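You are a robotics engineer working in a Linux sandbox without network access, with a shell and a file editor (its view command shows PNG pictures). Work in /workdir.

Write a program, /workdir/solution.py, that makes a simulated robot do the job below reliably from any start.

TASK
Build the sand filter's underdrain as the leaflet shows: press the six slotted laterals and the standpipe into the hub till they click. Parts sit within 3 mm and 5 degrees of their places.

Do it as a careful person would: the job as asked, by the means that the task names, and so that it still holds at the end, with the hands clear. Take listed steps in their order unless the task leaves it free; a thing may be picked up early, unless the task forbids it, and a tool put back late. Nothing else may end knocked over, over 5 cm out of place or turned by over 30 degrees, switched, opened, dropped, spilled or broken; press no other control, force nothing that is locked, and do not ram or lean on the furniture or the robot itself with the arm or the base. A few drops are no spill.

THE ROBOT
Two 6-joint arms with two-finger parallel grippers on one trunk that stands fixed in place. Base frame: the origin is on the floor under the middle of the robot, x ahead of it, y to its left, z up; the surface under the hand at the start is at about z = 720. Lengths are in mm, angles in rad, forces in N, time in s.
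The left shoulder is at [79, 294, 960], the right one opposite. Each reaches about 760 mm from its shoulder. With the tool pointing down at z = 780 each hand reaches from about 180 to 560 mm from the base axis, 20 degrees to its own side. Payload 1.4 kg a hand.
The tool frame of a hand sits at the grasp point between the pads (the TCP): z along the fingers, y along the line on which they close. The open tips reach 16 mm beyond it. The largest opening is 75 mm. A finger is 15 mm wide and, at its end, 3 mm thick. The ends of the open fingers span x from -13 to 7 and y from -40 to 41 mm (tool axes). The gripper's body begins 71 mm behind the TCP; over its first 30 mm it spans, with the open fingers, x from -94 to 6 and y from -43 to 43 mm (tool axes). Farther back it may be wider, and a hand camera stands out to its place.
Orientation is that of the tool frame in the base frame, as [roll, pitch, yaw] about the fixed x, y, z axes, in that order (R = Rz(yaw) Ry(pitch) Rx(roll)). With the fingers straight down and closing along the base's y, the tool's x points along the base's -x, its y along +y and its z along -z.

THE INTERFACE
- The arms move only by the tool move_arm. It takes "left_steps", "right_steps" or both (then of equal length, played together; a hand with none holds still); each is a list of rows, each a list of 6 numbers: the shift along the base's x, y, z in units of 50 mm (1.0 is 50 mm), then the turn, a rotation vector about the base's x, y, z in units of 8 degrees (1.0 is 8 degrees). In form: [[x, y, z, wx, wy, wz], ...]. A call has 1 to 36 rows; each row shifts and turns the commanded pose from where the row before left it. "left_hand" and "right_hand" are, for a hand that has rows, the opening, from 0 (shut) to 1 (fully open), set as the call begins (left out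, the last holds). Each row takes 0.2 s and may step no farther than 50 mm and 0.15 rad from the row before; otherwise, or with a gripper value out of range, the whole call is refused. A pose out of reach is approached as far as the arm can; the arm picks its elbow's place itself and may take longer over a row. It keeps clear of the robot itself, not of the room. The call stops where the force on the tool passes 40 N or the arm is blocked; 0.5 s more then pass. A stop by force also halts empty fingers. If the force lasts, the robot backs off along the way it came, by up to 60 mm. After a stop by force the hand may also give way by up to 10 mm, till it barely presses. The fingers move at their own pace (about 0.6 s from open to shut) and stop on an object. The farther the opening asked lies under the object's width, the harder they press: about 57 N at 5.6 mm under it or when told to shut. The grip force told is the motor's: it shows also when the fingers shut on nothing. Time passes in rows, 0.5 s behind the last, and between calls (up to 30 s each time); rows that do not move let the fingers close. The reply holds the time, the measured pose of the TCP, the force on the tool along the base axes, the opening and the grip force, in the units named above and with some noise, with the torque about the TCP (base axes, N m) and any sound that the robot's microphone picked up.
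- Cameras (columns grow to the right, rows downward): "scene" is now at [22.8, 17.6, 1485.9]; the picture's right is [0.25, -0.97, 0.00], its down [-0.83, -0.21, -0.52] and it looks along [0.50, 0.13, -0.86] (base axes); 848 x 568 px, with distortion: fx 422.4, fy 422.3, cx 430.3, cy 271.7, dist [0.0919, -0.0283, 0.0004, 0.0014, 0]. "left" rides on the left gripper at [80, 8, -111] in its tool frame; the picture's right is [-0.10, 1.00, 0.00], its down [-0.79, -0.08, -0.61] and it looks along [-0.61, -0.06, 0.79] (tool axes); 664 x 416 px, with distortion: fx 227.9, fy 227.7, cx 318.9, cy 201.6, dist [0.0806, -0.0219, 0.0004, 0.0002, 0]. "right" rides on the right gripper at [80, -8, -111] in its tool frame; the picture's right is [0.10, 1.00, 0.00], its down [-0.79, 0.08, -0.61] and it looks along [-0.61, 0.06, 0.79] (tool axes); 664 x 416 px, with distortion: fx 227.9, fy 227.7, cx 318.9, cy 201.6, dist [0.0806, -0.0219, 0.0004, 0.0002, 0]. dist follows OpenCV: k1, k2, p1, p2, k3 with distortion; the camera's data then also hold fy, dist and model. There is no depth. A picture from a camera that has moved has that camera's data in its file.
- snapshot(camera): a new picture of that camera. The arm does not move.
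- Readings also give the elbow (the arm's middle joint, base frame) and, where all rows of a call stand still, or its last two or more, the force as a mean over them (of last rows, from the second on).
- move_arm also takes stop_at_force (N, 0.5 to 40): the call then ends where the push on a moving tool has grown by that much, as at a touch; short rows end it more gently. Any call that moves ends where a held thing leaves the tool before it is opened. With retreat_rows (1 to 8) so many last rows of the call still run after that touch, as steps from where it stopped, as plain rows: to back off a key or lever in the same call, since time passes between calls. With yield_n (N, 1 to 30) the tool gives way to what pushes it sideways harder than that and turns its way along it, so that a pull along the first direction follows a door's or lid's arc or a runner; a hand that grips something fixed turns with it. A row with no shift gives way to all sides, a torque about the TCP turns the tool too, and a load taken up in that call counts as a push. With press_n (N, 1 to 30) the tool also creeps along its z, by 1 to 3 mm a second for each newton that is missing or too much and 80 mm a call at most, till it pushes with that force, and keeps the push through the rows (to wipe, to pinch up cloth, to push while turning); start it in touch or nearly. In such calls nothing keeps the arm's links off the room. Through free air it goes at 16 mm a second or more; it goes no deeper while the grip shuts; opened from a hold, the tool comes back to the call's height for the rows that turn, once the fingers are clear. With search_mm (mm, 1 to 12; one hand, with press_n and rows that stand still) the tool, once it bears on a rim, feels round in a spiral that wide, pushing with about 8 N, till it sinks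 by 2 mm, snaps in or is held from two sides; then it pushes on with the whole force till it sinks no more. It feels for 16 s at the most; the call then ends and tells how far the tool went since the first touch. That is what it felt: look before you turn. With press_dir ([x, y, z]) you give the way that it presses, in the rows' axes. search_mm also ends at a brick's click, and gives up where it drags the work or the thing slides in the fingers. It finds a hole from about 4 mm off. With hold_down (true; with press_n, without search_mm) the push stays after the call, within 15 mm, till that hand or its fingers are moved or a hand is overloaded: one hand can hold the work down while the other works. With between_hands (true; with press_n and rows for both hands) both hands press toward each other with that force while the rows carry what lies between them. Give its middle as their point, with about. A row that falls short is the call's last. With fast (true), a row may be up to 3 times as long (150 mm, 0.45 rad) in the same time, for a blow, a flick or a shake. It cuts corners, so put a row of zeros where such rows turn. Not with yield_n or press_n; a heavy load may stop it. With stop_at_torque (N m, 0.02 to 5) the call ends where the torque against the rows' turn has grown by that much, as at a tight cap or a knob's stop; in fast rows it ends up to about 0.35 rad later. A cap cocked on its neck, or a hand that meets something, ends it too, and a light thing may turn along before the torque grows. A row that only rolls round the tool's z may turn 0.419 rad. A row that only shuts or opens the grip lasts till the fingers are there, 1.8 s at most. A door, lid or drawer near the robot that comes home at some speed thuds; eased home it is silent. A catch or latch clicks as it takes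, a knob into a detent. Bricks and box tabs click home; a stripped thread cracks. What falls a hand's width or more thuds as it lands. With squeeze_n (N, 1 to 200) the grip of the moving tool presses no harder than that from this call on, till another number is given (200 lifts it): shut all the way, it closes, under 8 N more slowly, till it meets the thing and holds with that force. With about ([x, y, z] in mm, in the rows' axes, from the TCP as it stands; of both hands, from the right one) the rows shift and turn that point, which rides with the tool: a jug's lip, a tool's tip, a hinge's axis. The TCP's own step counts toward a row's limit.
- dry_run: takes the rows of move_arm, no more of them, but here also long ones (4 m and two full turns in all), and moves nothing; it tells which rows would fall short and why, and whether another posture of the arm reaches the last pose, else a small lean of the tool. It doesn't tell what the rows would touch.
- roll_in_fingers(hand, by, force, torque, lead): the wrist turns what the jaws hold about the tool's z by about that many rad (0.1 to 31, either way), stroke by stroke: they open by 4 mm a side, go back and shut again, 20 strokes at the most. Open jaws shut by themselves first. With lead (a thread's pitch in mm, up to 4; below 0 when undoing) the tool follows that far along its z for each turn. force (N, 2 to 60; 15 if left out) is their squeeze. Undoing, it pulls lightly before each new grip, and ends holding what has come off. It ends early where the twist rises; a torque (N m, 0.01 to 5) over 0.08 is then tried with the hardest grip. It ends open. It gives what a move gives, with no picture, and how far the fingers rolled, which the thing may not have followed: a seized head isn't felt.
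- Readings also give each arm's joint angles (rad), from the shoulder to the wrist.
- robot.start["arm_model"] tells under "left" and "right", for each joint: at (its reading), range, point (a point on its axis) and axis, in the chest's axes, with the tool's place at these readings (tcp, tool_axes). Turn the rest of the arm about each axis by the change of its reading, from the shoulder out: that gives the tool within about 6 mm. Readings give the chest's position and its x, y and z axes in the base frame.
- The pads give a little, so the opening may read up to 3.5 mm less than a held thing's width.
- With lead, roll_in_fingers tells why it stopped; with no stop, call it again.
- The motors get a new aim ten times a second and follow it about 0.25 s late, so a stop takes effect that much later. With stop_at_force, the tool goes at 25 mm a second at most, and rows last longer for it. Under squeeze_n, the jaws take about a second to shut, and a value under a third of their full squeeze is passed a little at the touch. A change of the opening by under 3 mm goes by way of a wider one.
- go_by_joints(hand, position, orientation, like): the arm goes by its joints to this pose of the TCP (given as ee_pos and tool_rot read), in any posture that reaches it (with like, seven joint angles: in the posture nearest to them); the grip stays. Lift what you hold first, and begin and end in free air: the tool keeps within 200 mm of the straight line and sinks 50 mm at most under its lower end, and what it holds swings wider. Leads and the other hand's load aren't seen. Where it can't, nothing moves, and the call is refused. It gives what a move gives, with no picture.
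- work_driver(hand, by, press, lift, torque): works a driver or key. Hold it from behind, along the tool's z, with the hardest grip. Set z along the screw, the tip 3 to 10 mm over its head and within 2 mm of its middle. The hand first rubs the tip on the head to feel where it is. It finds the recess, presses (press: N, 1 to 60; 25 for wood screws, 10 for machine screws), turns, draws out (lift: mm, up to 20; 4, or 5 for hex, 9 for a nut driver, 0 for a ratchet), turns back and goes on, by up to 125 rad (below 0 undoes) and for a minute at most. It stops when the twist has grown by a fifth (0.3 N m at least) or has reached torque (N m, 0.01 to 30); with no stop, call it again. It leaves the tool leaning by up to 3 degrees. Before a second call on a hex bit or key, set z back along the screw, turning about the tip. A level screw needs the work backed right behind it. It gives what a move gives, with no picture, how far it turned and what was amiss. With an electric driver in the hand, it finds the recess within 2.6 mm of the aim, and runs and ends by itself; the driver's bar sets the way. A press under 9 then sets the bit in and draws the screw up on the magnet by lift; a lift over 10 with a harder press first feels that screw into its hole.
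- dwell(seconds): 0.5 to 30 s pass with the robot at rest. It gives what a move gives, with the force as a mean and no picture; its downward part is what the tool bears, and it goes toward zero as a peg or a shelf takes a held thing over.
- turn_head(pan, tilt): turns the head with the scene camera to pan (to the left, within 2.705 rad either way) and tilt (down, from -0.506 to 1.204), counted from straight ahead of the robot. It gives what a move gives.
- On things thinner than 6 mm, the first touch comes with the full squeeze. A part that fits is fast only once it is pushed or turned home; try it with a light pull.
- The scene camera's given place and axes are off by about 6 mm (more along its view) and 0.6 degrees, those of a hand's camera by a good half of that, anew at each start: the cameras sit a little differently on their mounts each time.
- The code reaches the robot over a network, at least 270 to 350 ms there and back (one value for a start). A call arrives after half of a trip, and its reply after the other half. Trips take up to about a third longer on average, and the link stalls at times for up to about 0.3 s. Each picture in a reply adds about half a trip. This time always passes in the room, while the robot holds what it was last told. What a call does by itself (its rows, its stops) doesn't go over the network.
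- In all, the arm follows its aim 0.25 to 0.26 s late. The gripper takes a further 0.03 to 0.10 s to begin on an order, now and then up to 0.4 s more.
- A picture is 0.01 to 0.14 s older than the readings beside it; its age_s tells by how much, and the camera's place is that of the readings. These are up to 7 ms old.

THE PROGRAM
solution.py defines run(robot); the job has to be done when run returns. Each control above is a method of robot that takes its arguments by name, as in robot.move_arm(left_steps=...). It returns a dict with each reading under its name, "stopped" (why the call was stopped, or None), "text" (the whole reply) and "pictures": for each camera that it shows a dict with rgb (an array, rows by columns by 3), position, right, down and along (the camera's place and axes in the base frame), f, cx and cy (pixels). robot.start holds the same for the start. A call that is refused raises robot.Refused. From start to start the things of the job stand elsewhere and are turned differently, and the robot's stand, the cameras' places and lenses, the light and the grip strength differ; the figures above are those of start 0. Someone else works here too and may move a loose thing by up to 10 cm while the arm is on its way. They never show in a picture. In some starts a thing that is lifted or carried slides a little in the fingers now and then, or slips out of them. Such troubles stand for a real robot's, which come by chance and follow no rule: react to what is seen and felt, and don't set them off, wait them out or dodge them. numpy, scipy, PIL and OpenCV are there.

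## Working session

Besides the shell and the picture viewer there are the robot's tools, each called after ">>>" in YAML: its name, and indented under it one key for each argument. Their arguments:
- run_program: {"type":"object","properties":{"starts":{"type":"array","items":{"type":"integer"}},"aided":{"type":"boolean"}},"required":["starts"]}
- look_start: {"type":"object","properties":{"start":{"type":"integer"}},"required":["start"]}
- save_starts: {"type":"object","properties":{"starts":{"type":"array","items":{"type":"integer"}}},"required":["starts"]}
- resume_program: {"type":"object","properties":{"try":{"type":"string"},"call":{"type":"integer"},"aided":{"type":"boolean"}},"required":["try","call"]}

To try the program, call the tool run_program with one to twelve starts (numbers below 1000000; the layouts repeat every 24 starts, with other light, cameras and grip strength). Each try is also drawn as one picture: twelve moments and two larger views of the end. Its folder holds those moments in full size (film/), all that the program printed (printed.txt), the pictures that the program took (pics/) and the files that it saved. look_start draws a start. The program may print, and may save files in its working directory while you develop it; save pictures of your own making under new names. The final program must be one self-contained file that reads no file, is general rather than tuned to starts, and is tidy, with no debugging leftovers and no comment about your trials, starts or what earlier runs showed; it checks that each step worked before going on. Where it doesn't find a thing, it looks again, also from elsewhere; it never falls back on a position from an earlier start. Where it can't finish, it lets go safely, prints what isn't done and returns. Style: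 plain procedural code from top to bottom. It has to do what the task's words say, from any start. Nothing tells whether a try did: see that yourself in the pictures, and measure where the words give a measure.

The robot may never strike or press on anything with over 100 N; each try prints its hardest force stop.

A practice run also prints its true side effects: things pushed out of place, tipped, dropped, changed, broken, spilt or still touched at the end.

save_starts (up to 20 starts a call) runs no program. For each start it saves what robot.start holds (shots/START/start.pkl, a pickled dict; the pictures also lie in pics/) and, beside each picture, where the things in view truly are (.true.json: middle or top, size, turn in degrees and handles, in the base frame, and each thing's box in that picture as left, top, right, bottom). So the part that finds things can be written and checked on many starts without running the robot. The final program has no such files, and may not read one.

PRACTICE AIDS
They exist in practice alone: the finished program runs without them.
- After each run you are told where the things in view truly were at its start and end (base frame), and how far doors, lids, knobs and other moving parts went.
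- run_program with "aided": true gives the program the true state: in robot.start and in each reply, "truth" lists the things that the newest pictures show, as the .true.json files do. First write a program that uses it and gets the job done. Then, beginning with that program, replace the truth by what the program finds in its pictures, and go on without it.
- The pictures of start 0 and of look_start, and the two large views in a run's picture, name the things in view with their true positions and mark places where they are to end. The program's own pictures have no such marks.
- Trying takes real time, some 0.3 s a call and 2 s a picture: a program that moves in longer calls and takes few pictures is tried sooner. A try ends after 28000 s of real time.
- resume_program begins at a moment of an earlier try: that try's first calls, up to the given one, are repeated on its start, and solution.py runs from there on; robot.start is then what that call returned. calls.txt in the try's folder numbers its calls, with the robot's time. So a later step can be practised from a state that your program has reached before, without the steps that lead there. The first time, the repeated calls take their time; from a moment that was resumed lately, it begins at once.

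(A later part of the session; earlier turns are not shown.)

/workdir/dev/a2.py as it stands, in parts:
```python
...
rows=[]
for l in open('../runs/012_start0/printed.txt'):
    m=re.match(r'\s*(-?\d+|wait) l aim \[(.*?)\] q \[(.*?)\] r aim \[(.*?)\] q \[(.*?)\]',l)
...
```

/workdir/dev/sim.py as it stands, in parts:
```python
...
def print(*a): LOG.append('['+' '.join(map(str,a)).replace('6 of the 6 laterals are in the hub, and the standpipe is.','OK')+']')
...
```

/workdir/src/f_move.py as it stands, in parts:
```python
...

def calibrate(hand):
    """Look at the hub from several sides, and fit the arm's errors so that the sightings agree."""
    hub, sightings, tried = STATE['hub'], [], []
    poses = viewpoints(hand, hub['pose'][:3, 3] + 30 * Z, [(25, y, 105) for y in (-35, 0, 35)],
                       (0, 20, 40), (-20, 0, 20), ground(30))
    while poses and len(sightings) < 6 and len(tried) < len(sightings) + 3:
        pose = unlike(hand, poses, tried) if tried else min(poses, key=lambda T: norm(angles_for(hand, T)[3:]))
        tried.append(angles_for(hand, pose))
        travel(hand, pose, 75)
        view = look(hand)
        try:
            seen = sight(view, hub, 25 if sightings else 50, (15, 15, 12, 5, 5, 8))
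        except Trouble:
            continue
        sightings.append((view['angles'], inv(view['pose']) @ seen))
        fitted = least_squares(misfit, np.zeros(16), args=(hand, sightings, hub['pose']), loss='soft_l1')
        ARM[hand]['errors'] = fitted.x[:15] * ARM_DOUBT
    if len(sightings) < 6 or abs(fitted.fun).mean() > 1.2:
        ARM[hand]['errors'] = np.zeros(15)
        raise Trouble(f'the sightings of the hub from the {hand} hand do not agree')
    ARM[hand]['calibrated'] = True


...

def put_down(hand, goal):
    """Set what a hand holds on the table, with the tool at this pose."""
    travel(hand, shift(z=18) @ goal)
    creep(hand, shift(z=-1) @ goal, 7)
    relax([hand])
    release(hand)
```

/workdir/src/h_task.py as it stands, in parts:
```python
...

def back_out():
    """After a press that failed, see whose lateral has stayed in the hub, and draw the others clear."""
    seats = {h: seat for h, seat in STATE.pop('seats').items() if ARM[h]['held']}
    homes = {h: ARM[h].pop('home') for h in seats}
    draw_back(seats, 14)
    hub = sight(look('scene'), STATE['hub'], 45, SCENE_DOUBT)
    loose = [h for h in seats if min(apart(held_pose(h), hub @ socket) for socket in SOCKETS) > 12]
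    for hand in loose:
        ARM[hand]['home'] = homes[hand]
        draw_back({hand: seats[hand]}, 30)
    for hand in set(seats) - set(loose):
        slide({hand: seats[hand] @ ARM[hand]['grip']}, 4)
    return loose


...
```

>>> run_program:
  starts: [0]
  aided: true

```text
start 0: the program ran to its end; ended at 720 s after 310 calls; force stops 0; side effects: none; picture: runs/015_start0/film.png
truly, at the start (base frame, mm): filter hub middle [450.0, 59.0, 749.0], turned 86.0 degrees; slotted lateral middle [619.0, 493.0, 734.0], turned -97.0 degrees; slotted lateral middle [458.0, 424.0, 734.0], turned -104.0 degrees; slotted lateral middle [414.0, 254.0, 734.0], turned -105.0 degrees; slotted lateral middle [511.0, -34.0, 734.0], turned -86.0 degrees; slotted lateral middle [485.0, -143.0, 734.0], turned -94.0 degrees; slotted lateral middle [507.0, -233.0, 734.0], turned -109.0 degrees; standpipe middle [628.0, -153.0, 748.0], turned -3.0 degrees; pipe rest middle [630.0, -154.0, 727.0], turned -93.0 degrees
truly, at the end (base frame, mm): filter hub middle [434.0, 38.0, 749.0], turned 150.0 degrees; slotted lateral middle [434.0, 132.0, 741.0], turned -180.0 degrees; slotted lateral middle [352.0, -9.0, 741.0], turned -60.0 degrees; slotted lateral middle [352.0, 85.0, 741.0], turned -120.0 degrees; slotted lateral middle [516.0, -9.0, 741.0], turned 60.0 degrees; slotted lateral middle [515.0, 85.0, 741.0], turned 120.0 degrees; slotted lateral middle [434.0, -56.0, 741.0], turned 0.0 degrees; standpipe middle [434.0, 38.0, 859.0], turned -1.0 degrees; hinge pin middle [383.0, 776.0, 730.0], turned -90.0 degrees; hose cuff middle [485.0, 760.0, 748.0], turned -90.0 degrees
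 0.8] r [-26.7   0.5  -0.2   0.3   0.1   0. ] F[-2.6  4.6  0.3]
[255   581]      l [-19.3  -2.6  -0.9  -0.4  -0.1  -0. ] F[-1.2 -3.3  0.2] r [-16.8   1.6   1.5   0.2   0.1  -0. ] F[-2.1  4.9  2.4]
[256   582]      l [-13.5  -0.7   0.2  -0.2   0.2   0.2] F[-2.1 -5.2  0.9] r [-13.5  -1.2  -0.3   0.1   0.1  -0.2] F[-4.1  5.6  1.2]
[257   584]      l [-9.2 -0.3  0.9  0.1  0.1 -0.1] F[-2.3 -5.2  1.4] r [-6.4 -1.   0.7 -0.6 -0.3  0.2] F[-2.4  1.5  0. ]
[258   586]      l [ 0.5  0.4 -0.2  0.4 -0.2 -0.7] F[-2.1 -3.3 -0.3] r [-0.3 -0.6 -0.  -0.6 -0.5  0.5] F[-2.7  2.4  0. ]
[259   587]      l [ 1.9  1.2 -0.2  0.1 -0.3  0.2] F[-4.2 -3.5 -0.2] r [ 1.5 -0.3 -0.3 -0.  -0.4 -0.3] F[-6.9  6.1 -0.4]
[260   587]    heard snap, snap
[260   589]      l [ 3.2 -0.1 -0.3 -0.2 -0.3  0.3] F[-7.7 -2.6  0.7] r [ 3.1 -1.   0.2  0.1 -0.1  0. ] F[-9.9  6.1  0.1]
[261   590]   pressed True 2 depth -1.7
[262   592]   draw_back 14 -> 2.3
[270   615] survey 4.5s (0, 1, 2, 3, 4, 5) False 2 hub [417.  40. 720.] h30 p0.0 err [-18.   1.   0.] yaw -0.2 ttilt 0
[270   615] fit_pipe right -10 150
[270   615] pick right standpipe [ 610.8 -152.1  748. ] h87 p0.0 spin -10 grip [-88.1  -0.    7.7]
[273   628]   sight standpipe q0.97 moved [ 3.6 -1.3  1.5] err [-14.6  -0.4   1.5] yaw -0.1 ttilt 90
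[277   632]   sight standpipe q0.97 moved [-0.1 -0.1 -0.2] err [-14.7  -0.5   1.3] yaw -0.2 ttilt 90
[282   641]   creep right [-0.3  0.8 -0.7]
[283   643]   opening 39.2
[291   669]   sight hub q0.69 moved [7.7 1.1 0.7] err [-10.2   2.1   0.7] yaw 0.0 ttilt 0
[291   669]   sight_pipe hub err [-12.6  -0.4  -2. ] yaw -0.1 ttilt 0 pipe err [-12.9   0.8  -0.1] yaw 162.7 ttilt 2 rel [-11.2  -4.6  78.9] axis [ -0.5  -1.6 -57.3] q [np.float64(0.63), np.float64(0.69), np.float64(0.59)]
[294   677]   creep right [0.1 0.5 1.5]
[294   677] press r [-30.6  -0.9  -0.4   0.    0.1  -0.1] F[-2.  -1.4  0.5]
[295   678]      r [-22.3  -1.2  -0.3   0.1   0.1  -0.2] F[-2.3 -1.8  0.8]
[296   680]      r [-16.4  -0.    0.5   0.1  -0.1   0.1] F[-2.9 -0.7 -0.1]
[297   681]      r [-10.    0.9   1.1  -0.1  -0.2   0. ] F[-1.7 -1.3  0.8]
[298   683]      r [-4.4  0.2  1.6 -0.3 -0.4  0. ] F[-4.4 -0.6  0.3]
[299   683]    heard snap
[299   684]      r [-2.2  1.4  1.5 -0.2 -0.4  0.1] F[-6.9 -0.1  3.3]
[300   686]   pressed True 1 depth 4.3
[310   720] survey 8.2s (0, 1, 2, 3, 4, 5) True 1 hub [414.7  35.4 720. ] h30 p0.0 err [-19.3  -2.6   0. ] yaw -0.2 ttilt 0
6 of the 6 laterals are in the hub, and the standpipe is.
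[310   720] END
```

View /workdir/runs/015_start0/film.png

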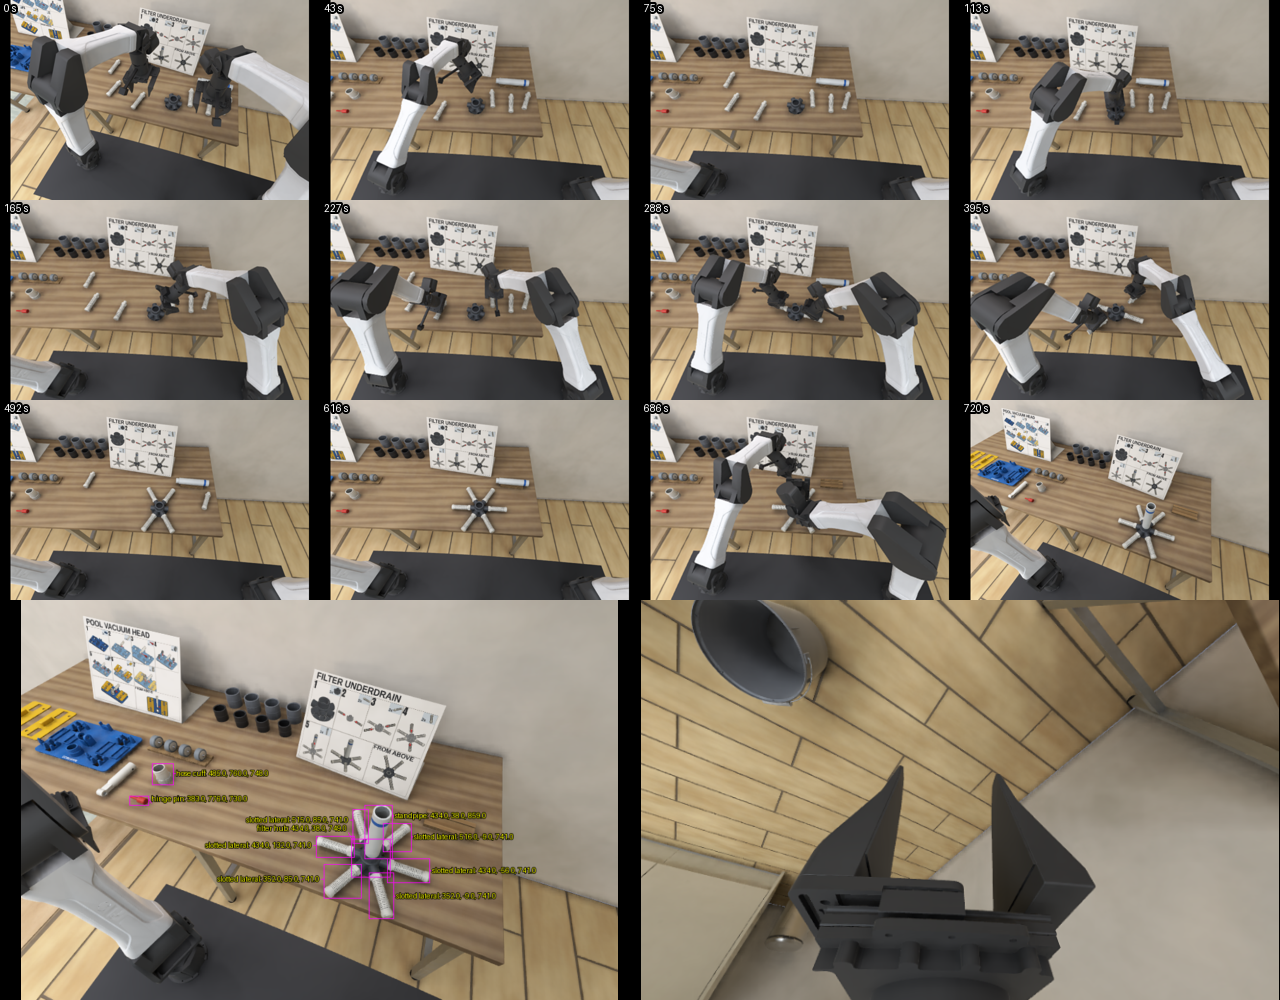

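```bash
cd /workdir; cp -r src /tmp/src_v1; cat > dev/rep.py <<'EOF'
# compact report of runs: python rep.py 016 [017 ...]
import sys,glob,re
for pre in sys.argv[1:]:
  for d in sorted(glob.glob(f'/workdir/runs/{pre}*')):
    L=open(d+'/printed.txt').read().split('\n');out=[]
    for l in L:
        m=re.match(r'\[\s*(\d+)\s+\d+\] (.*)',l);n,t=(m[1],m[2].strip()) if m else ('',l)
        if t.startswith('survey'): mm=re.match(r'survey (\S+) \((.*?)\) (\w+) (\d)',t);k=len(re.findall(r'\d',mm[2]));tot=k+(mm[3]=='True')+int(mm[4]);out.append(f"S{k}{'T'*(mm[3]=='True')}"+('' if tot==8 else f'(!{tot}@{n})'))
        elif t.startswith('pick'): out.append(t.split()[1][0]+':'+t.split()[2][:3])
        elif t.startswith('calibrate'): out.append('cal')
        elif t.startswith('put_down'): out.append('put')
        elif t.startswith('pressed'): out.append(f"<{t[8]}{t.split()[2]} {t.split()[-1]}>")
        elif t.startswith('back_out'): out.append(t+'@'+n)
        elif t.startswith('heard') and not set(t.replace(',','').split())<={'heard','snap'}: out.append(t.upper()+'@'+n)
        elif t.startswith('STOPPED'): out.append(t+'@'+n)
        elif not m and t: out.append('{'+t+'}')
    print(d.split('/')[-1],' '.join(out).replace('{6 of the 6 laterals are in the hub, and the standpipe is.}','OK'))
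EOF
python dev/rep.py 015
```

```text
015_start0 S0 cal S0 l:hub put S0 cal S0 l:lat r:lat <T2 1.0> S2 l:lat r:lat <T2 0.4> S4 l:hub put S4 l:lat r:lat <T2 -1.7> S6 r:sta <T1 4.3> S6T OK
```

>>> run_program:
  starts: [1,2,3,5,6,7]
  aided: true

```text
start 1: the program ran to its end; ended at 274 s after 122 calls; force stops 0; side effects: drain arm2 is still touched; drain arm3 is still touched; picture: runs/016_start1/film.png
truly, at the start (base frame, mm): filter hub middle [445.0, -74.0, 749.0], turned -26.0 degrees; slotted lateral middle [462.0, 334.0, 734.0], turned -68.0 degrees; slotted lateral middle [401.0, 235.0, 734.0], turned -86.0 degrees; slotted lateral middle [490.0, 68.0, 734.0], turned -53.0 degrees; slotted lateral middle [482.0, -204.0, 734.0], turned -62.0 degrees; slotted lateral middle [482.0, -336.0, 734.0], turned -102.0 degrees; slotted lateral middle [464.0, -443.0, 734.0], turned -71.0 degrees; standpipe middle [641.0, -351.0, 748.0], turned 15.0 degrees
truly, at the end (base frame, mm): filter hub middle [449.0, -68.0, 749.0], turned -25.0 degrees; slotted lateral middle [401.0, 235.0, 734.0], turned -86.0 degrees; slotted lateral middle [441.0, 26.0, 741.0], turned -175.0 degrees; slotted lateral middle [458.0, -175.0, 741.0], turned 4.0 degrees; slotted lateral middle [482.0, -336.0, 734.0], turned -102.0 degrees; slotted lateral middle [464.0, -443.0, 734.0], turned -71.0 degrees; standpipe middle [641.0, -351.0, 748.0], turned 15.0 degrees; pipe rest middle [643.0, -351.0, 727.0], turned -75.0 degrees; leaflet middle [809.0, 5.0, 853.0], turned -70.0 degrees
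5.2  0.1  0.9 -0.  -0.3 -0. ] F[-7.2 -5.2  2.1] r [-6.9  1.6 -0.6  0.3  0.1 -0. ] F[-4.4  2.7  2.5]
[ 96   231]      l [-4.6 -0.   1.1 -0.4  0.   0. ] F[-10.4  -5.5   2.9] r [-5.5  0.5  0.1  0.3 -0.  -0.3] F[-6.2  4.9  4. ]
[ 97   233]      l [-3.9  1.1  1.8 -0.1 -0.1  0. ] F[-11.8  -4.8   3.3] r [-4.4  0.7  0.3  0.3 -0.2 -0.3] F[-10.1   4.    5. ]
[ 98   234]      l [-2.9  0.5  1.1 -0.1  0.1  0. ] F[-14.7  -5.1   3.2] r [-2.8  1.1  0.3  0.5 -0.1 -0.4] F[-11.6   6.1   5.4]
[ 99   236]   pressed True 1 depth 13.1
[100   238]   draw_back 14 -> 27.3
[101   239]   draw_back 14 -> 26.4
[103   243]   draw_back 30 -> 30.4
[104   246]   back_out ['right'] q0.72
[107   251]   sight hub q0.61 moved [ 3.1  2.2 -1.5] err [-0.9 -7.  -1.5] yaw -0.9 ttilt 0
[110   256]   grip right q0.70 [ 0.  -0.2  0.   0.  -0.3 -0.2] err [-3.5 -9.3 -0.9] yaw -0.8 ttilt 90
[114   262]   creep right [-1.8 -0.4  0.5]
[114   262] press l [ 2.3 -0.2 -0.2  0.  -0.1 -0.1] F[-3.4 -3.7  1.2] r [-25.2   1.6   0.5   0.3   0.   -0.2] F[-0.6  5.1  2. ]
[115   264]      l [ 1.   0.3 -0.7  0.   0.1  0. ] F[0.5 0.4 1.9] r [-17.9   1.   -0.3   0.1  -0.    0.3] F[-1.5  4.9  2.3]
[116   265]      l [ 0.5 -0.3 -1.3 -0.   0.1  0. ] F[ 0.4 -0.2  1.2] r [-15.9   0.5  -0.9   0.5   0.2  -0.4] F[-2.   2.2  3.1]
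[117   266]      l [ 0.4  0.6 -1.  -0.1 -0.   0.2] F[1.3 2.  1.3] r [-14.1  -0.3  -0.3   0.2   0.3  -0.2] F[-4.3  3.9  1.7]
[118   268]      l [ 1.5  0.  -0.3  0.  -0.2  0.1] F[1.  2.9 1.8] r [-12.5  -0.4  -0.1   0.2   0.2  -0.4] F[-6.7  2.5  2.9]
[119   269]      l [ 1.1  1.1 -0.1  0.2 -0.2  0.1] F[-1.5  2.3  2. ] r [-9.5 -1.1  0.1 -0.1  0.1 -0.1] F[-8.8  0.2  4.7]
[120   271]      l [ 1.1  1.1 -0.1  0.2 -0.2  0.1] F[-2.2  2.4  1.6] r [-7.6 -0.7  0.3 -0.   0.  -0.2] F[-10.5   1.7   6. ]
[121   272]      l [ 1.6  1.7  0.5  0.3 -0.3  0.1] F[-4.7  2.7  2.5] r [-6.2 -1.8  0.7  0.1 -0.  -0.6] F[-13.7   1.4   6.4]
[122   274]   pressed 0 0 depth 11.0
Traceback (most recent call last):
  File "solution.py", line 1263, in run
    _run(_Proxy(robot))
    ~~~~^^^^^^^^^^^^^^^
  File "solution.py", line 1192, in run
    next_step()
    ~~~~~~~~~^^
  File "solution.py", line 1151, in next_step
    fit_pair(plan)
    ~~~~~~~~^^^^^^
  File "solution.py", line 1092, in fit_pair
    loose = back_out()
  File "solution.py", line 1237, in g
    r = f(*a, **k)
  File "solution.py", line 1063, in back_out
    homes = {h: ARM[h].pop('home') for h in seats}
                ~~~~~~~~~~^^^^^^^^
KeyError: 'home'

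[122   274] END

start 2: the program ran to its end; ended at 864 s after 363 calls; force stops 0; side effects: none; picture: runs/016_start2/film.png
truly, at the start (base frame, mm): filter hub middle [420.0, 34.0, 749.0], turned 72.0 degrees; slotted lateral middle [451.0, 537.0, 734.0], turned -77.0 degrees; slotted lateral middle [603.0, 410.0, 734.0], turned -90.0 degrees; slotted lateral middle [414.0, 343.0, 734.0], turned -72.0 degrees; slotted lateral middle [586.0, -5.0, 734.0], turned -90.0 degrees; slotted lateral middle [473.0, -90.0, 734.0], turned -103.0 degrees; slotted lateral middle [439.0, -219.0, 734.0], turned -73.0 degrees; standpipe middle [659.0, -161.0, 748.0], turned 22.0 degrees; pipe rest middle [660.0, -161.0, 727.0], turned -68.0 degrees
truly, at the end (base frame, mm): filter hub middle [393.0, 14.0, 749.0], turned -29.0 degrees; slotted lateral middle [391.0, 109.0, 741.0], turned -179.0 degrees; slotted lateral middle [474.0, 62.0, 741.0], turned 121.0 degrees; slotted lateral middle [475.0, -32.0, 741.0], turned 61.0 degrees; slotted lateral middle [311.0, -34.0, 741.0], turned -59.0 degrees; slotted lateral middle [310.0, 60.0, 741.0], turned -119.0 degrees; slotted lateral middle [394.0, -80.0, 741.0], turned 1.0 degrees; standpipe middle [393.0, 14.0, 859.0], turned -35.0 degrees; hinge pin middle [383.0, 776.0, 730.0], turned -90.0 degrees; hose cuff middle [485.0, 760.0, 748.0], turned -90.0 degrees
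 err [-3.8  1.5  0.1] yaw 0.5 ttilt 89
[312   737]   creep right [0.5 0.5 0.3]
[312   737] press l [-23.4   2.   -0.3   0.4  -0.   -0.2] F[-1.2 -2.6  2.6] r [-24.5  -0.7   0.    0.    0.2  -0.2] F[-2.2  4.7  1.4]
[313   738]      l [-18.6  -0.3  -0.8  -0.1  -0.    0.1] F[-2.4 -5.1  1.9] r [-17.5   0.2   0.9  -0.5  -0.2   0.3] F[-2.3  3.9  1.6]
[314   740]      l [-12.7  -0.7   0.4  -0.1  -0.2   0. ] F[-1.4 -4.7  1.1] r [-13.2   0.9  -0.9   0.3   0.1   0.1] F[-3.   5.7  1.8]
[315   741]      l [-7.4 -2.1  0.4 -0.2 -0.3 -0.4] F[-2.7 -5.9  1.2] r [-7.3  2.3 -0.1  0.5  0.1  0.2] F[-2.9  5.5  0. ]
[316   743]      l [-3.4 -1.9 -0.5 -0.3 -0.4 -0.3] F[-4.2 -5.7  1. ] r [-6.2  2.8 -0.   0.7  0.  -0.2] F[-5.4  2.6  1.5]
[317   743]    heard snap, snap
[317   744]      l [ 2.2 -1.8 -0.4 -0.1 -0.5 -0.4] F[-5.  -4.9 -0.4] r [ 2.4  1.3  1.  -0.  -0.4  0.4] F[-6.4  5.1  1.4]
[318   746]   pressed True 2 depth -0.9
[319   747]   draw_back 14 -> 1.8
[327   770] survey 4.5s (0, 1, 2, 3, 4, 5) False 2 hub [389.6  19.4 720. ] h29 p0.0 err [-5.4  4.4  0. ] yaw -0.5 ttilt 0
[327   770] fit_pipe right -45 150
[327   770] pick right standpipe [ 653.9 -159.1  748. ] h111 p0.0 spin -45 grip [-88.1  -0.    7.7]
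[330   783]   sight standpipe q0.97 moved [ 2.5 -0.6 -0.1] err [-2.6  0.4 -0.1] yaw 0.4 ttilt 90
[333   787]   sight standpipe q0.97 moved [0.7 0.6 0.2] err [-2.   1.   0.1] yaw 0.3 ttilt 90
[337   793]   creep right [ 0.   0.3 -0. ]
[338   795]   opening 39.1
[346   820]   sight hub q0.62 moved [4.5 2.4 1. ] err [0.1 5.8 1. ] yaw 0.2 ttilt 0
[346   820]   sight_pipe hub err [-0.4  7.9 -0.1] yaw 0.2 ttilt 0 pipe err [-0.2  7.4 -0.4] yaw -160.6 ttilt 3 rel [-8.4 -6.8 80.9] axis [ -0.9  -3.1 -57.2] q [np.float64(0.72), np.float64(0.62), np.float64(0.45)]
[349   828]   creep right [ 0.4 -0.7  1.6]
[349   828] press r [-30.7  -1.   -0.8   0.1   0.1  -0.6] F[-2.3 -0.8  0.6]
[350   830]      r [-22.2  -0.8  -0.7   0.1  -0.2  -0.1] F[-2.6 -1.2  0.5]
[351   831]      r [-16.7   2.   -0.4  -0.1   0.    0.2] F[-2.8 -1.4  2.3]
[352   833]      r [-9.3  2.4  0.7 -0.5 -0.3  0.9] F[-0.1 -1.5 -0.3]
[353   834]      r [-2.6  2.8  3.5 -0.4 -0.6  0.9] F[-4.  -0.2 -0.5]
[354   834]    heard snap
[354   836]      r [-1.7  2.9  1.7 -0.1  0.1  0.3] F[-5.8  1.6  2.1]
[355   837]   pressed True 1 depth 2.9
[363   863] survey 4.2s (0, 1, 2, 3, 4, 5) True 1 hub [386.9  18.4 720. ] h30 p0.0 err [-6.1  4.4  0. ] yaw -0.9 ttilt 0
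6 of the 6 laterals are in the hub, and the standpipe is.
[363   863] END

start 3: the program ran to its end; ended at 390 s after 89 calls; force stops 0; side effects: drain hub is still touched; picture: runs/016_start3/film.png
truly, at the start (base frame, mm): filter hub middle [523.0, 40.0, 749.0], turned 162.0 degrees; slotted lateral middle [401.0, 335.0, 734.0], turned -124.0 degrees; slotted lateral middle [323.0, 222.0, 734.0], turned -90.0 degrees; slotted lateral middle [375.0, 148.0, 734.0], turned -91.0 degrees; slotted lateral middle [404.0, -248.0, 734.0], turned -111.0 degrees; slotted lateral middle [361.0, -334.0, 734.0], turned -81.0 degrees; slotted lateral middle [331.0, -424.0, 734.0], turned -71.0 degrees; standpipe middle [536.0, -358.0, 748.0], turned -2.0 degrees; hose cuff middle [385.0, 560.0, 748.0], turned -90.0 degrees; vacuum head wheel middle [506.0, 500.0, 748.0], turned -90.0 degrees; hinge pin middle [283.0, 576.0, 730.0], turned -90.0 degrees; vacuum head wheel middle [504.0, 560.0, 748.0], turned -90.0 degrees; vacuum head wheel middle [506.0, 620.0, 748.0], turned -90.0 degrees; pipe rest middle [538.0, -358.0, 727.0], turned -92.0 degrees; wheel rest middle [505.0, 590.0, 725.0], turned -90.0 degrees; vacuum head wheel middle [506.0, 680.0, 748.0], turned -90.0 degrees
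truly, at the end (base frame, mm): filter hub middle [141.0, 560.0, 922.0], turned -61.0 degrees; slotted lateral middle [401.0, 335.0, 734.0], turned -124.0 degrees; slotted lateral middle [323.0, 222.0, 734.0], turned -90.0 degrees; slotted lateral middle [375.0, 148.0, 734.0], turned -91.0 degrees; slotted lateral middle [404.0, -248.0, 734.0], turned -111.0 degrees; slotted lateral middle [361.0, -334.0, 734.0], turned -81.0 degrees; slotted lateral middle [331.0, -424.0, 734.0], turned -71.0 degrees; standpipe middle [536.0, -358.0, 748.0], turned -2.0 degrees; hinge pin middle [283.0, 576.0, 730.0], turned -90.0 degrees; hose cuff middle [385.0, 560.0, 748.0], turned -90.0 degrees; vacuum head wheel middle [504.0, 560.0, 748.0], turned -90.0 degrees; vacuum head wheel middle [506.0, 620.0, 748.0], turned -90.0 degrees; vacuum head wheel middle [506.0, 500.0, 748.0], turned -90.0 degrees; wheel rest middle [505.0, 590.0, 725.0], turned -90.0 degrees; vacuum head wheel middle [506.0, 680.0, 748.0], turned -90.0 degrees
tilt 0
[ 24    76] calibrate right
[ 28    94]   sight hub q0.59 moved [  3.6 -14.7  -2.1] err [-1.  -6.  -2.1] yaw -2.8 ttilt 0
[ 31   101]   sight hub q0.57 moved [ 1.8 -0.4 -1.7] err [-2.8  8.3 -1.7] yaw 0.2 ttilt 0
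[ 34   111]   sight hub q0.60 moved [0.2 0.8 2.6] err [-4.4  9.5  2.6] yaw 0.7 ttilt 0
[ 38   120]   sight hub q0.56 moved [-0.4  0.2  0.9] err [-5.   8.8  0.9] yaw 0.6 ttilt 0
[ 41   127]   sight hub q0.56 moved [-0.8 -0.5  0.1] err [-5.5  8.2  0.1] yaw 0.2 ttilt 0
[ 44   137]   sight hub q0.59 moved [-0.2 -0.5 -1.1] err [-4.8  8.2 -1.1] yaw 0.5 ttilt 0
[ 44   137]   errors [  1.5   6.7  -5.1 -29.3 -36.4 -43.4  -9.   -1.   -0.    1.3  -1.    2.5  -0.5   1.4  -0.1]
[ 47   147] survey 4.3s () False 8 hub [518.3  48.7 720. ] h42 p0.0 err [-4.7  8.7  0. ] yaw -0.2 ttilt 0
[ 47   147] pick left hub [518.3  48.7 720. ] h42 p0.0 spin 0 grip [ 0.  0. 56.]
[ 50   166]   sight hub q0.65 moved [ 0.3 -0.2 -0.6] err [-4.4  8.5 -0.6] yaw 0.9 ttilt 0
[ 53   170]   sight hub q0.62 moved [ 0.   0.3 -0.2] err [-4.4  8.7 -0.8] yaw 0.9 ttilt 0
[ 59   180]   creep left [ 0.8 -0.8 -3.6]
Trouble: the left hand has not got the hub
Trouble: the hub is not where it was
Trouble: the hub is not where it was
Trouble: the hub is not where it was
[ 66   191] survey 5.1s () False 8 hub [821.3 377.4 720. ] h46 p0.0 err [ 682.3 -181.6 -174. ] yaw -14.3 ttilt 15
[ 66   191] pick left lateral [374.1 157.5 734. ] h-1 p0.0 spin 0 grip [0. 0. 8.]
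Trouble: the lateral is not where it was
[ 71   247] survey 5.2s () False 8 hub [817.3 376.5 720. ] h44 p0.0 err [ 677.3 -183.5 -173. ] yaw -15.7 ttilt 15
[ 71   247] pick left lateral [373.4 157.1 734. ] h-1 p0.0 spin 0 grip [0. 0. 8.]
Trouble: the lateral is not where it was
[ 76   292] survey 5.3s () False 8 hub [842.5 387.3 720. ] h51 p0.0 err [ 701.5 -172.7 -173. ] yaw -9.0 ttilt 15
[ 76   292] pick left lateral [373.8 157.2 734. ] h-1 p0.0 spin 0 grip [0. 0. 8.]
Trouble: the lateral is not where it was
[ 81   337] survey 3.7s () False 8 hub [846.7 388.2 720. ] h52 p0.0 err [ 706.7 -172.8 -173. ] yaw -8.0 ttilt 15
[ 81   337] pick left lateral [374.  157.3 734. ] h-1 p0.0 spin 0 grip [0. 0. 8.]
Trouble: the lateral is not where it was
Trouble: the hub is not where it was
Trouble: the hub is not where it was
Trouble: the hub is not where it was
[ 89   378] survey 5.5s () False 8 hub [844.4 386.9 720. ] h53 p0.0 err [ 703.4 -173.1 -173. ] yaw -5.6 ttilt 15
0 of the 6 laterals are in the hub, and the standpipe is not.
[ 89   378] END

start 5: the program ran to its end; ended at 506 s after 238 calls; force stops 0; side effects: none; picture: runs/016_start5/film.png
truly, at the start (base frame, mm): filter hub middle [431.0, 123.0, 749.0], turned 7.0 degrees; slotted lateral middle [558.0, 482.0, 734.0], turned -97.0 degrees; slotted lateral middle [538.0, 385.0, 734.0], turned -82.0 degrees; slotted lateral middle [355.0, 223.0, 734.0], turned -106.0 degrees; slotted lateral middle [362.0, 4.0, 734.0], turned -120.0 degrees; slotted lateral middle [492.0, -151.0, 734.0], turned -117.0 degrees; slotted lateral middle [386.0, -285.0, 734.0], turned -115.0 degrees; standpipe middle [615.0, -160.0, 748.0], turned -10.0 degrees
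truly, at the end (base frame, mm): filter hub middle [397.0, 98.0, 749.0], turned 34.0 degrees; slotted lateral middle [558.0, 482.0, 734.0], turned -97.0 degrees; slotted lateral middle [538.0, 385.0, 734.0], turned -82.0 degrees; slotted lateral middle [391.0, 192.0, 741.0], turned -176.0 degrees; slotted lateral middle [403.0, 4.0, 741.0], turned 4.0 degrees; slotted lateral middle [492.0, -151.0, 734.0], turned -117.0 degrees; slotted lateral middle [386.0, -285.0, 734.0], turned -115.0 degrees; standpipe middle [615.0, -160.0, 748.0], turned -10.0 degrees; hinge pin middle [333.0, 726.0, 730.0], turned -90.0 degrees; hose cuff middle [435.0, 710.0, 748.0], turned -90.0 degrees
 p-15.3
Trouble: the left hand does not get to its place
[149   362] put_down left [396.7  98.4 776.5] h-150 p-15.3
Trouble: the left hand does not get to its place
[153   368] put_down left [396.7  98.4 776.5] h-150 p-15.3
Trouble: the left hand does not get to its place
[157   374] put_down left [396.7  98.4 776.5] h-150 p-15.3
Trouble: the left hand does not get to its place
[161   380] put_down left [396.7  98.4 776.5] h-150 p-15.3
Trouble: the left hand does not get to its place
[165   387] put_down left [396.7  98.4 776.5] h-150 p-15.3
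Trouble: the left hand does not get to its place
[169   393] put_down left [396.7  98.4 776.5] h-150 p-15.3
Trouble: the left hand does not get to its place
[173   399] put_down left [396.7  98.4 776.5] h-150 p-15.3
Trouble: the left hand does not get to its place
[177   406] put_down left [396.7  98.4 776.5] h-150 p-15.3
Trouble: the left hand does not get to its place
[181   412] put_down left [396.7  98.4 776.5] h-150 p-15.3
Trouble: the left hand does not get to its place
[185   418] put_down left [396.7  98.4 776.5] h-150 p-15.3
Trouble: the left hand does not get to its place
[189   424] put_down left [396.7  98.4 776.5] h-150 p-15.3
Trouble: the left hand does not get to its place
[193   431] put_down left [396.7  98.4 776.5] h-150 p-15.3
Trouble: the left hand does not get to its place
[197   437] put_down left [396.7  98.4 776.5] h-150 p-15.3
Trouble: the left hand does not get to its place
[201   443] put_down left [396.7  98.4 776.5] h-150 p-15.3
Trouble: the left hand does not get to its place
[205   449] put_down left [396.7  98.4 776.5] h-150 p-15.3
Trouble: the left hand does not get to its place
[209   456] put_down left [396.7  98.4 776.5] h-150 p-15.3
Trouble: the left hand does not get to its place
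[213   462] put_down left [396.7  98.4 776.5] h-150 p-15.3
Trouble: the left hand does not get to its place
[217   468] put_down left [396.7  98.4 776.5] h-150 p-15.3
Trouble: the left hand does not get to its place
[221   474] put_down left [396.7  98.4 776.5] h-150 p-15.3
Trouble: the left hand does not get to its place
[225   481] put_down left [396.7  98.4 776.5] h-150 p-15.3
Trouble: the left hand does not get to its place
[229   487] put_down left [396.7  98.4 776.5] h-150 p-15.3
[233   493]   creep left [0.2 0.4 6.8]
[238   506] survey 5.1s (1, 4) False 6 hub [398.5  98.6 720. ] h34 p0.0 err [1.5 0.6 0. ] yaw -0.4 ttilt 0
2 of the 6 laterals are in the hub, and the standpipe is not.
[238   506] END

start 6: the program ran to its end; ended at 913 s after 422 calls; force stops 0; side effects: none; picture: runs/016_start6/film.png
truly, at the start (base frame, mm): filter hub middle [551.0, 118.0, 749.0], turned -4.0 degrees; slotted lateral middle [682.0, 424.0, 734.0], turned -67.0 degrees; slotted lateral middle [557.0, 317.0, 734.0], turned -87.0 degrees; slotted lateral middle [524.0, 244.0, 734.0], turned -75.0 degrees; slotted lateral middle [501.0, -123.0, 734.0], turned -62.0 degrees; slotted lateral middle [508.0, -221.0, 734.0], turned -74.0 degrees; slotted lateral middle [614.0, -313.0, 734.0], turned -113.0 degrees; standpipe middle [766.0, -239.0, 748.0], turned -11.0 degrees; hinge pin middle [433.0, 676.0, 730.0], turned -90.0 degrees; hose cuff middle [535.0, 660.0, 748.0], turned -90.0 degrees
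truly, at the end (base frame, mm): filter hub middle [474.0, 4.0, 749.0], turned 89.0 degrees; slotted lateral middle [476.0, 98.0, 741.0], turned 179.0 degrees; slotted lateral middle [394.0, 52.0, 741.0], turned -121.0 degrees; slotted lateral middle [392.0, -42.0, 741.0], turned -61.0 degrees; slotted lateral middle [557.0, 49.0, 741.0], turned 119.0 degrees; slotted lateral middle [555.0, -45.0, 741.0], turned 59.0 degrees; slotted lateral middle [473.0, -91.0, 741.0], turned -1.0 degrees; standpipe middle [474.0, 4.0, 859.0], turned -26.0 degrees; hinge pin middle [433.0, 676.0, 730.0], turned -90.0 degrees
tandpipe q0.95 moved [ 0.5  0.1 -0.6] err [ 0.2 -8.1 -0.8] yaw 0.2 ttilt 90
[355   753]   creep right [-1.   1.6 -0.2]
[356   755]   opening 38.9
Trouble: the right hand has no clear way
[356   755] put_down right [ 744.3 -332.6  753.3] h90 p10.1
[360   761]   creep right [1.5 2.  1.7]
[365   774] survey 4.7s (0, 1, 2, 3, 4, 5) False 2 hub [473.9   2.9 720. ] h29 p0.0 err [-0.1 -3.1  0. ] yaw 0.4 ttilt 0
[365   774] fit_pipe right -40 140
[365   774] pick right standpipe [ 767.9 -238.2  748. ] h80 p0.0 spin -40 grip [-88.1  -0.    7.7]
[369   788]   sight standpipe q0.95 moved [-3.2 -6.5 -0.5] err [ 0.7 -8.8 -0.5] yaw -0.2 ttilt 90
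[372   791]   sight standpipe q0.94 moved [ 0.1 -0.  -0. ] err [ 0.8 -8.8 -0.5] yaw -0.3 ttilt 90
[377   799]   creep right [ 0.3 -2.5  0.1]
[378   801]   opening 39.2
Trouble: the right hand has no clear way
[378   801] put_down right [ 742.7 -330.2  753.9] h89 p11.1
[381   806]   creep right [1.5 1.7 4. ]
[386   819] survey 4.6s (0, 1, 2, 3, 4, 5) False 2 hub [473.9   2.9 720. ] h29 p0.0 err [-0.1 -3.1  0. ] yaw 0.4 ttilt 0
[386   819] fit_pipe right -35 140
[386   819] pick right standpipe [ 766.9 -233.9  748. ] h79 p0.0 spin -35 grip [-86.  -0.   8.]
[389   832]   sight standpipe q0.94 moved [-2.4 -7.3 -0.3] err [ 1.5 -9.2 -0.3] yaw -0.1 ttilt 90
[392   836]   sight standpipe q0.93 moved [ 0.2 -0.6  0. ] err [ 1.7 -9.8 -0.3] yaw -0.2 ttilt 90
[396   842]   creep right [ 0.6 -0.2  0.1]
[397   844]   opening 38.2
[405   871]   sight hub q0.67 moved [4.9 1.4 0.7] err [ 4.7 -1.7  0.7] yaw 0.7 ttilt 0
[405   871]   sight_pipe hub err [ 3.9 -3.6  0.3] yaw 0.6 ttilt 0 pipe err [ 4.1 -2.   0.7] yaw -107.2 ttilt 3 rel [ 2.8 -5.7 77.6] axis [  2.7  -2.5 -57.2] q [np.float64(0.52), np.float64(0.67), np.float64(0.62)]
[408   879]   creep right [1.2 0.5 4.5]
[408   879] press r [-33.6  -2.5  -1.3  -0.2   0.1  -0.6] F[ 3.3 -5.  -1.9]
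[409   880]      r [-20.5   2.3   1.3  -0.1  -0.5   0.4] F[-2.3 -0.1  0.8]
[410   882]      r [-17.8   0.6   0.   -0.1  -0.   -0.2] F[-2.1 -0.  -0.7]
[411   883]      r [-9.2 -0.3  0.7 -0.2 -0.2  0.1] F[-2.3 -0.9 -0.5]
[412   884]      r [-3.1  3.8  1.5 -0.1 -0.4  0.7] F[-3.4 -0.8 -0.9]
[413   884]    heard snap
[413   886]      r [-1.   2.5  0.4  0.4 -0.   0.2] F[-6.3  0.6  1.5]
[414   887]   pressed True 1 depth 3.2
[422   913] survey 4.0s (0, 1, 2, 3, 4, 5) True 1 hub [475.6   0.8 720. ] h29 p0.0 err [ 1.6 -3.2  0. ] yaw 0.1 ttilt 0
6 of the 6 laterals are in the hub, and the standpipe is.
[422   913] END

start 7: the program ran to its end; ended at 685 s after 323 calls; force stops 0; side effects: drain arm0 is still touched; drain arm5 is still touched; picture: runs/016_start7/film.png
truly, at the start (base frame, mm): filter hub middle [423.0, 89.0, 749.0], turned 66.0 degrees; slotted lateral middle [523.0, 494.0, 734.0], turned -73.0 degrees; slotted lateral middle [397.0, 373.0, 734.0], turned -85.0 degrees; slotted lateral middle [439.0, 218.0, 734.0], turned -90.0 degrees; slotted lateral middle [442.0, -92.0, 734.0], turned -82.0 degrees; slotted lateral middle [401.0, -161.0, 734.0], turned -91.0 degrees; slotted lateral middle [545.0, -280.0, 734.0], turned -98.0 degrees; standpipe middle [638.0, -79.0, 748.0], turned 0.0 degrees; pipe rest middle [640.0, -80.0, 727.0], turned -90.0 degrees
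truly, at the end (base frame, mm): filter hub middle [404.0, 28.0, 749.0], turned 149.0 degrees; slotted lateral middle [413.0, 138.0, 743.0], turned -180.0 degrees; slotted lateral middle [321.0, -18.0, 742.0], turned -61.0 degrees; slotted lateral middle [323.0, 77.0, 742.0], turned -121.0 degrees; slotted lateral middle [485.0, -20.0, 741.0], turned 59.0 degrees; slotted lateral middle [486.0, 74.0, 741.0], turned 119.0 degrees; slotted lateral middle [402.0, -66.0, 742.0], turned -1.0 degrees; standpipe middle [639.0, -79.0, 748.0], turned 0.0 degrees; pipe rest middle [640.0, -80.0, 727.0], turned -90.0 degrees; leaflet middle [853.0, 141.0, 853.0], turned -88.0 degrees
      l [-3.7  1.4 -0.6  0.5 -0.1 -0.5] F[-2.8 -4.   1.5] r [-4.2  0.5 -0.  -0.2 -0.2  0.2] F[-5.5  5.2  1. ]
[296   642]      l [-3.3  1.6 -0.5 -0.1 -0.   0.6] F[-7.7 -4.4  0.5] r [-3.2  0.4  0.2  0.4  0.1  0.2] F[-8.4  5.4  1. ]
[297   643]      l [-2.9  1.4 -0.7 -0.2  0.1  0.6] F[-9.2 -2.7  1.6] r [-2.3 -0.3  1.2  0.4 -0.  -0.2] F[-9.6  2.3  3. ]
[298   644]   pressed True 1 depth 10.0
[299   646]   draw_back 14 -> 25.5
[300   648]   draw_back 14 -> 27.3
[302   652]   draw_back 30 -> 32.8
[303   655]   back_out ['left'] q0.71
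[306   659]   sight hub q0.53 moved [9.8 1.5 4.4] err [ 2.8 10.4  3.4] yaw 0.9 ttilt 1
[309   664]   grip left q0.71 [ 0.1 -0.1 -0.1  0.  -0.   0. ] err [-3.3  6.6  2.3] yaw -0.2 ttilt 90
[314   672]   creep left [-1.5 -0.1 -0.6]
[314   672] press l [-24.9  -1.5  -0.5  -0.3  -0.1   0.1] F[-1.6  0.7  2.4] r [ 0.6  0.7 -1.1  0.2  0.1  0. ] F[-2.9  3.3  1.6]
[315   673]      l [-18.6  -2.9  -1.2  -0.3   0.   -0.1] F[-1.6 -5.   1.4] r [ 0.3  0.5 -1.2  0.1  0.2  0.1] F[-2.3  3.3  0.8]
[316   675]      l [-12.5   4.    1.    0.4  -0.   -0. ] F[-1.5 -4.2  1.2] r [ 0.7 -0.3 -0.7 -0.   0.1  0.1] F[-3.3  3.9  0.9]
[317   676]      l [-11.4   4.3   0.5   0.3   0.4   0.5] F[-4.6 -5.   2.3] r [ 1.  -0.1 -0.6  0.1  0.   0. ] F[-2.   2.5  0.5]
[318   678]      l [-10.4   4.1   0.3   0.4   0.6   0.4] F[-7.1 -2.3  3.1] r [ 1.6 -0.2 -0.4 -0.  -0.   0.1] F[-4.8  0.5  0.6]
[319   679]      l [-9.2  3.9  0.   0.5  0.7  0.3] F[-8.8  0.6  2.5] r [ 2.1 -0.3  0.6 -0.  -0.2  0.1] F[-5.4 -0.1  0.1]
[320   680]      l [-8.   3.6  0.1  0.4  0.7  0.5] F[-11.1   1.3   2.5] r [ 1.4  0.1  0.1  0.1 -0.1  0. ] F[-4.7 -1.9  0.1]
[321   682]      l [-5.1  2.5  0.   0.6  0.5  0.1] F[-11.7   3.4   2.8] r [-0.3 -0.1 -0.1  0.2 -0.1 -0.1] F[-6.3 -0.8  0.7]
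[322   684]      l [-3.3  1.7  0.3  0.6  0.4 -0.1] F[-13.2   0.5   1.8] r [-0.7  0.6 -0.6  0.3 -0.  -0.1] F[-7.8 -1.2  0.2]
[323   685]   pressed 0 0 depth 11.3
Traceback (most recent call last):
  File "solution.py", line 1263, in run
    _run(_Proxy(robot))
    ~~~~^^^^^^^^^^^^^^^
  File "solution.py", line 1192, in run
    next_step()
    ~~~~~~~~~^^
  File "solution.py", line 1151, in next_step
    fit_pair(plan)
    ~~~~~~~~^^^^^^
  File "solution.py", line 1092, in fit_pair
    loose = back_out()
  File "solution.py", line 1237, in g
    r = f(*a, **k)
  File "solution.py", line 1063, in back_out
    homes = {h: ARM[h].pop('home') for h in seats}
                ~~~~~~~~~~^^^^^^^^
KeyError: 'home'

[323   685] END
```

```bash
cd /workdir; python dev/rep.py 016 017 018 019 02
```

```text
016_start1 S0 cal cal S0 l:lat r:lat <T1 13.1> back_out ['right'] q0.72@104 <00 11.0> {Traceback (most recent call last):} {  File "solution.py", line 1263, in run} {    _run(_Proxy(robot))} {    ~~~~^^^^^^^^^^^^^^^} {  File "solution.py", line 1192, in run} {    next_step()} {    ~~~~~~~~~^^} {  File "solution.py", line 1151, in next_step} {    fit_pair(plan)} {    ~~~~~~~~^^^^^^} {  File "solution.py", line 1092, in fit_pair} {    loose = back_out()} {  File "solution.py", line 1237, in g} {    r = f(*a, **k)} {  File "solution.py", line 1063, in back_out} {    homes = {h: ARM[h].pop('home') for h in seats}} {                ~~~~~~~~~~^^^^^^^^} {KeyError: 'home'}
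016_start2 S0 cal {Trouble: the sightings of the hub from the left hand do not agree} S0 cal {Trouble: the sightings of the hub from the left hand do not agree} S0 cal S0 l:hub put S0 cal S0 l:lat r:lat <T2 2.4> S2 l:hub put S2 l:lat r:lat <T2 -2.2> S4 l:hub put S4 l:lat r:lat <T2 -0.9> S6 r:sta <T1 2.9> S6T OK
016_start3 S0 cal S0 cal S0 l:hub {Trouble: the left hand has not got the hub} {Trouble: the hub is not where it was} {Trouble: the hub is not where it was} {Trouble: the hub is not where it was} S0 l:lat {Trouble: the lateral is not where it was} S0 l:lat {Trouble: the lateral is not where it was} S0 l:lat {Trouble: the lateral is not where it was} S0 l:lat {Trouble: the lateral is not where it was} {Trouble: the hub is not where it was} {Trouble: the hub is not where it was} {Trouble: the hub is not where it was} S0 {0 of the 6 laterals are in the hub, and the standpipe is not.}
016_start5 S0 cal S0 l:hub put S0 cal S0 l:lat r:lat <T2 3.4> S2 l:hub put {Trouble: the left hand does not get to its place} put {Trouble: the left hand does not get to its place} put {Trouble: the left hand does not get to its place} put {Trouble: the left hand does not get to its place} put {Trouble: the left hand does not get to its place} put {Trouble: the left hand does not get to its place} put {Trouble: the left hand does not get to its place} put {Trouble: the left hand does not get to its place} put {Trouble: the left hand does not get to its place} put {Trouble: the left hand does not get to its place} put {Trouble: the left hand does not get to its place} put {Trouble: the left hand does not get to its place} put {Trouble: the left hand does not get to its place} put {Trouble: the left hand does not get to its place} put {Trouble: the left hand does not get to its place} put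 {Trouble: the left hand does not get to its place} put {Trouble: the left hand does not get to its place} put {Trouble: the left hand does not get to its place} put {Trouble: the left hand does not get to its place} put {Trouble: the left hand does not get to its place} put {Trouble: the left hand does not get to its place} put {Trouble: the left hand does not get to its place} put S2 {2 of the 6 laterals are in the hub, and the standpipe is not.}
016_start6 S0 cal S0 l:hub put S0 cal S0 l:lat r:lat <00 30.9> back_out ['left', 'right'] q0.67@123 <T1 13.9> back_out ['right'] q0.67@157 <T1 2.3> S2 l:hub put S2 l:lat r:lat <T2 0.0> S4 l:hub put S4 l:lat r:lat <T2 -1.1> S6 r:sta {Trouble: the right hand has no clear way} put S6 r:sta {Trouble: the right hand has no clear way} put S6 r:sta <T1 3.2> S6T OK
016_start7 S0 cal cal S0 l:lat r:lat <T2 1.7> S2 l:lat r:lat {Trouble: the right hand does not get to its place} put put S2 l:lat r:lat <T2 3.5> S4 l:hub put S4 l:lat r:lat <T1 10.0> back_out ['left'] q0.71@303 <00 11.3> {Traceback (most recent call last):} {  File "solution.py", line 1263, in run} {    _run(_Proxy(robot))} {    ~~~~^^^^^^^^^^^^^^^} {  File "solution.py", line 1192, in run} {    next_step()} {    ~~~~~~~~~^^} {  File "solution.py", line 1151, in next_step} {    fit_pair(plan)} {    ~~~~~~~~^^^^^^} {  File "solution.py", line 1092, in fit_pair} {    loose = back_out()} {  File "solution.py", line 1237, in g} {    r = f(*a, **k)} {  File "solution.py", line 1063, in back_out} {    homes = {h: ARM[h].pop('home') for h in seats}} {                ~~~~~~~~~~^^^^^^^^} {KeyError: 'home'}
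```

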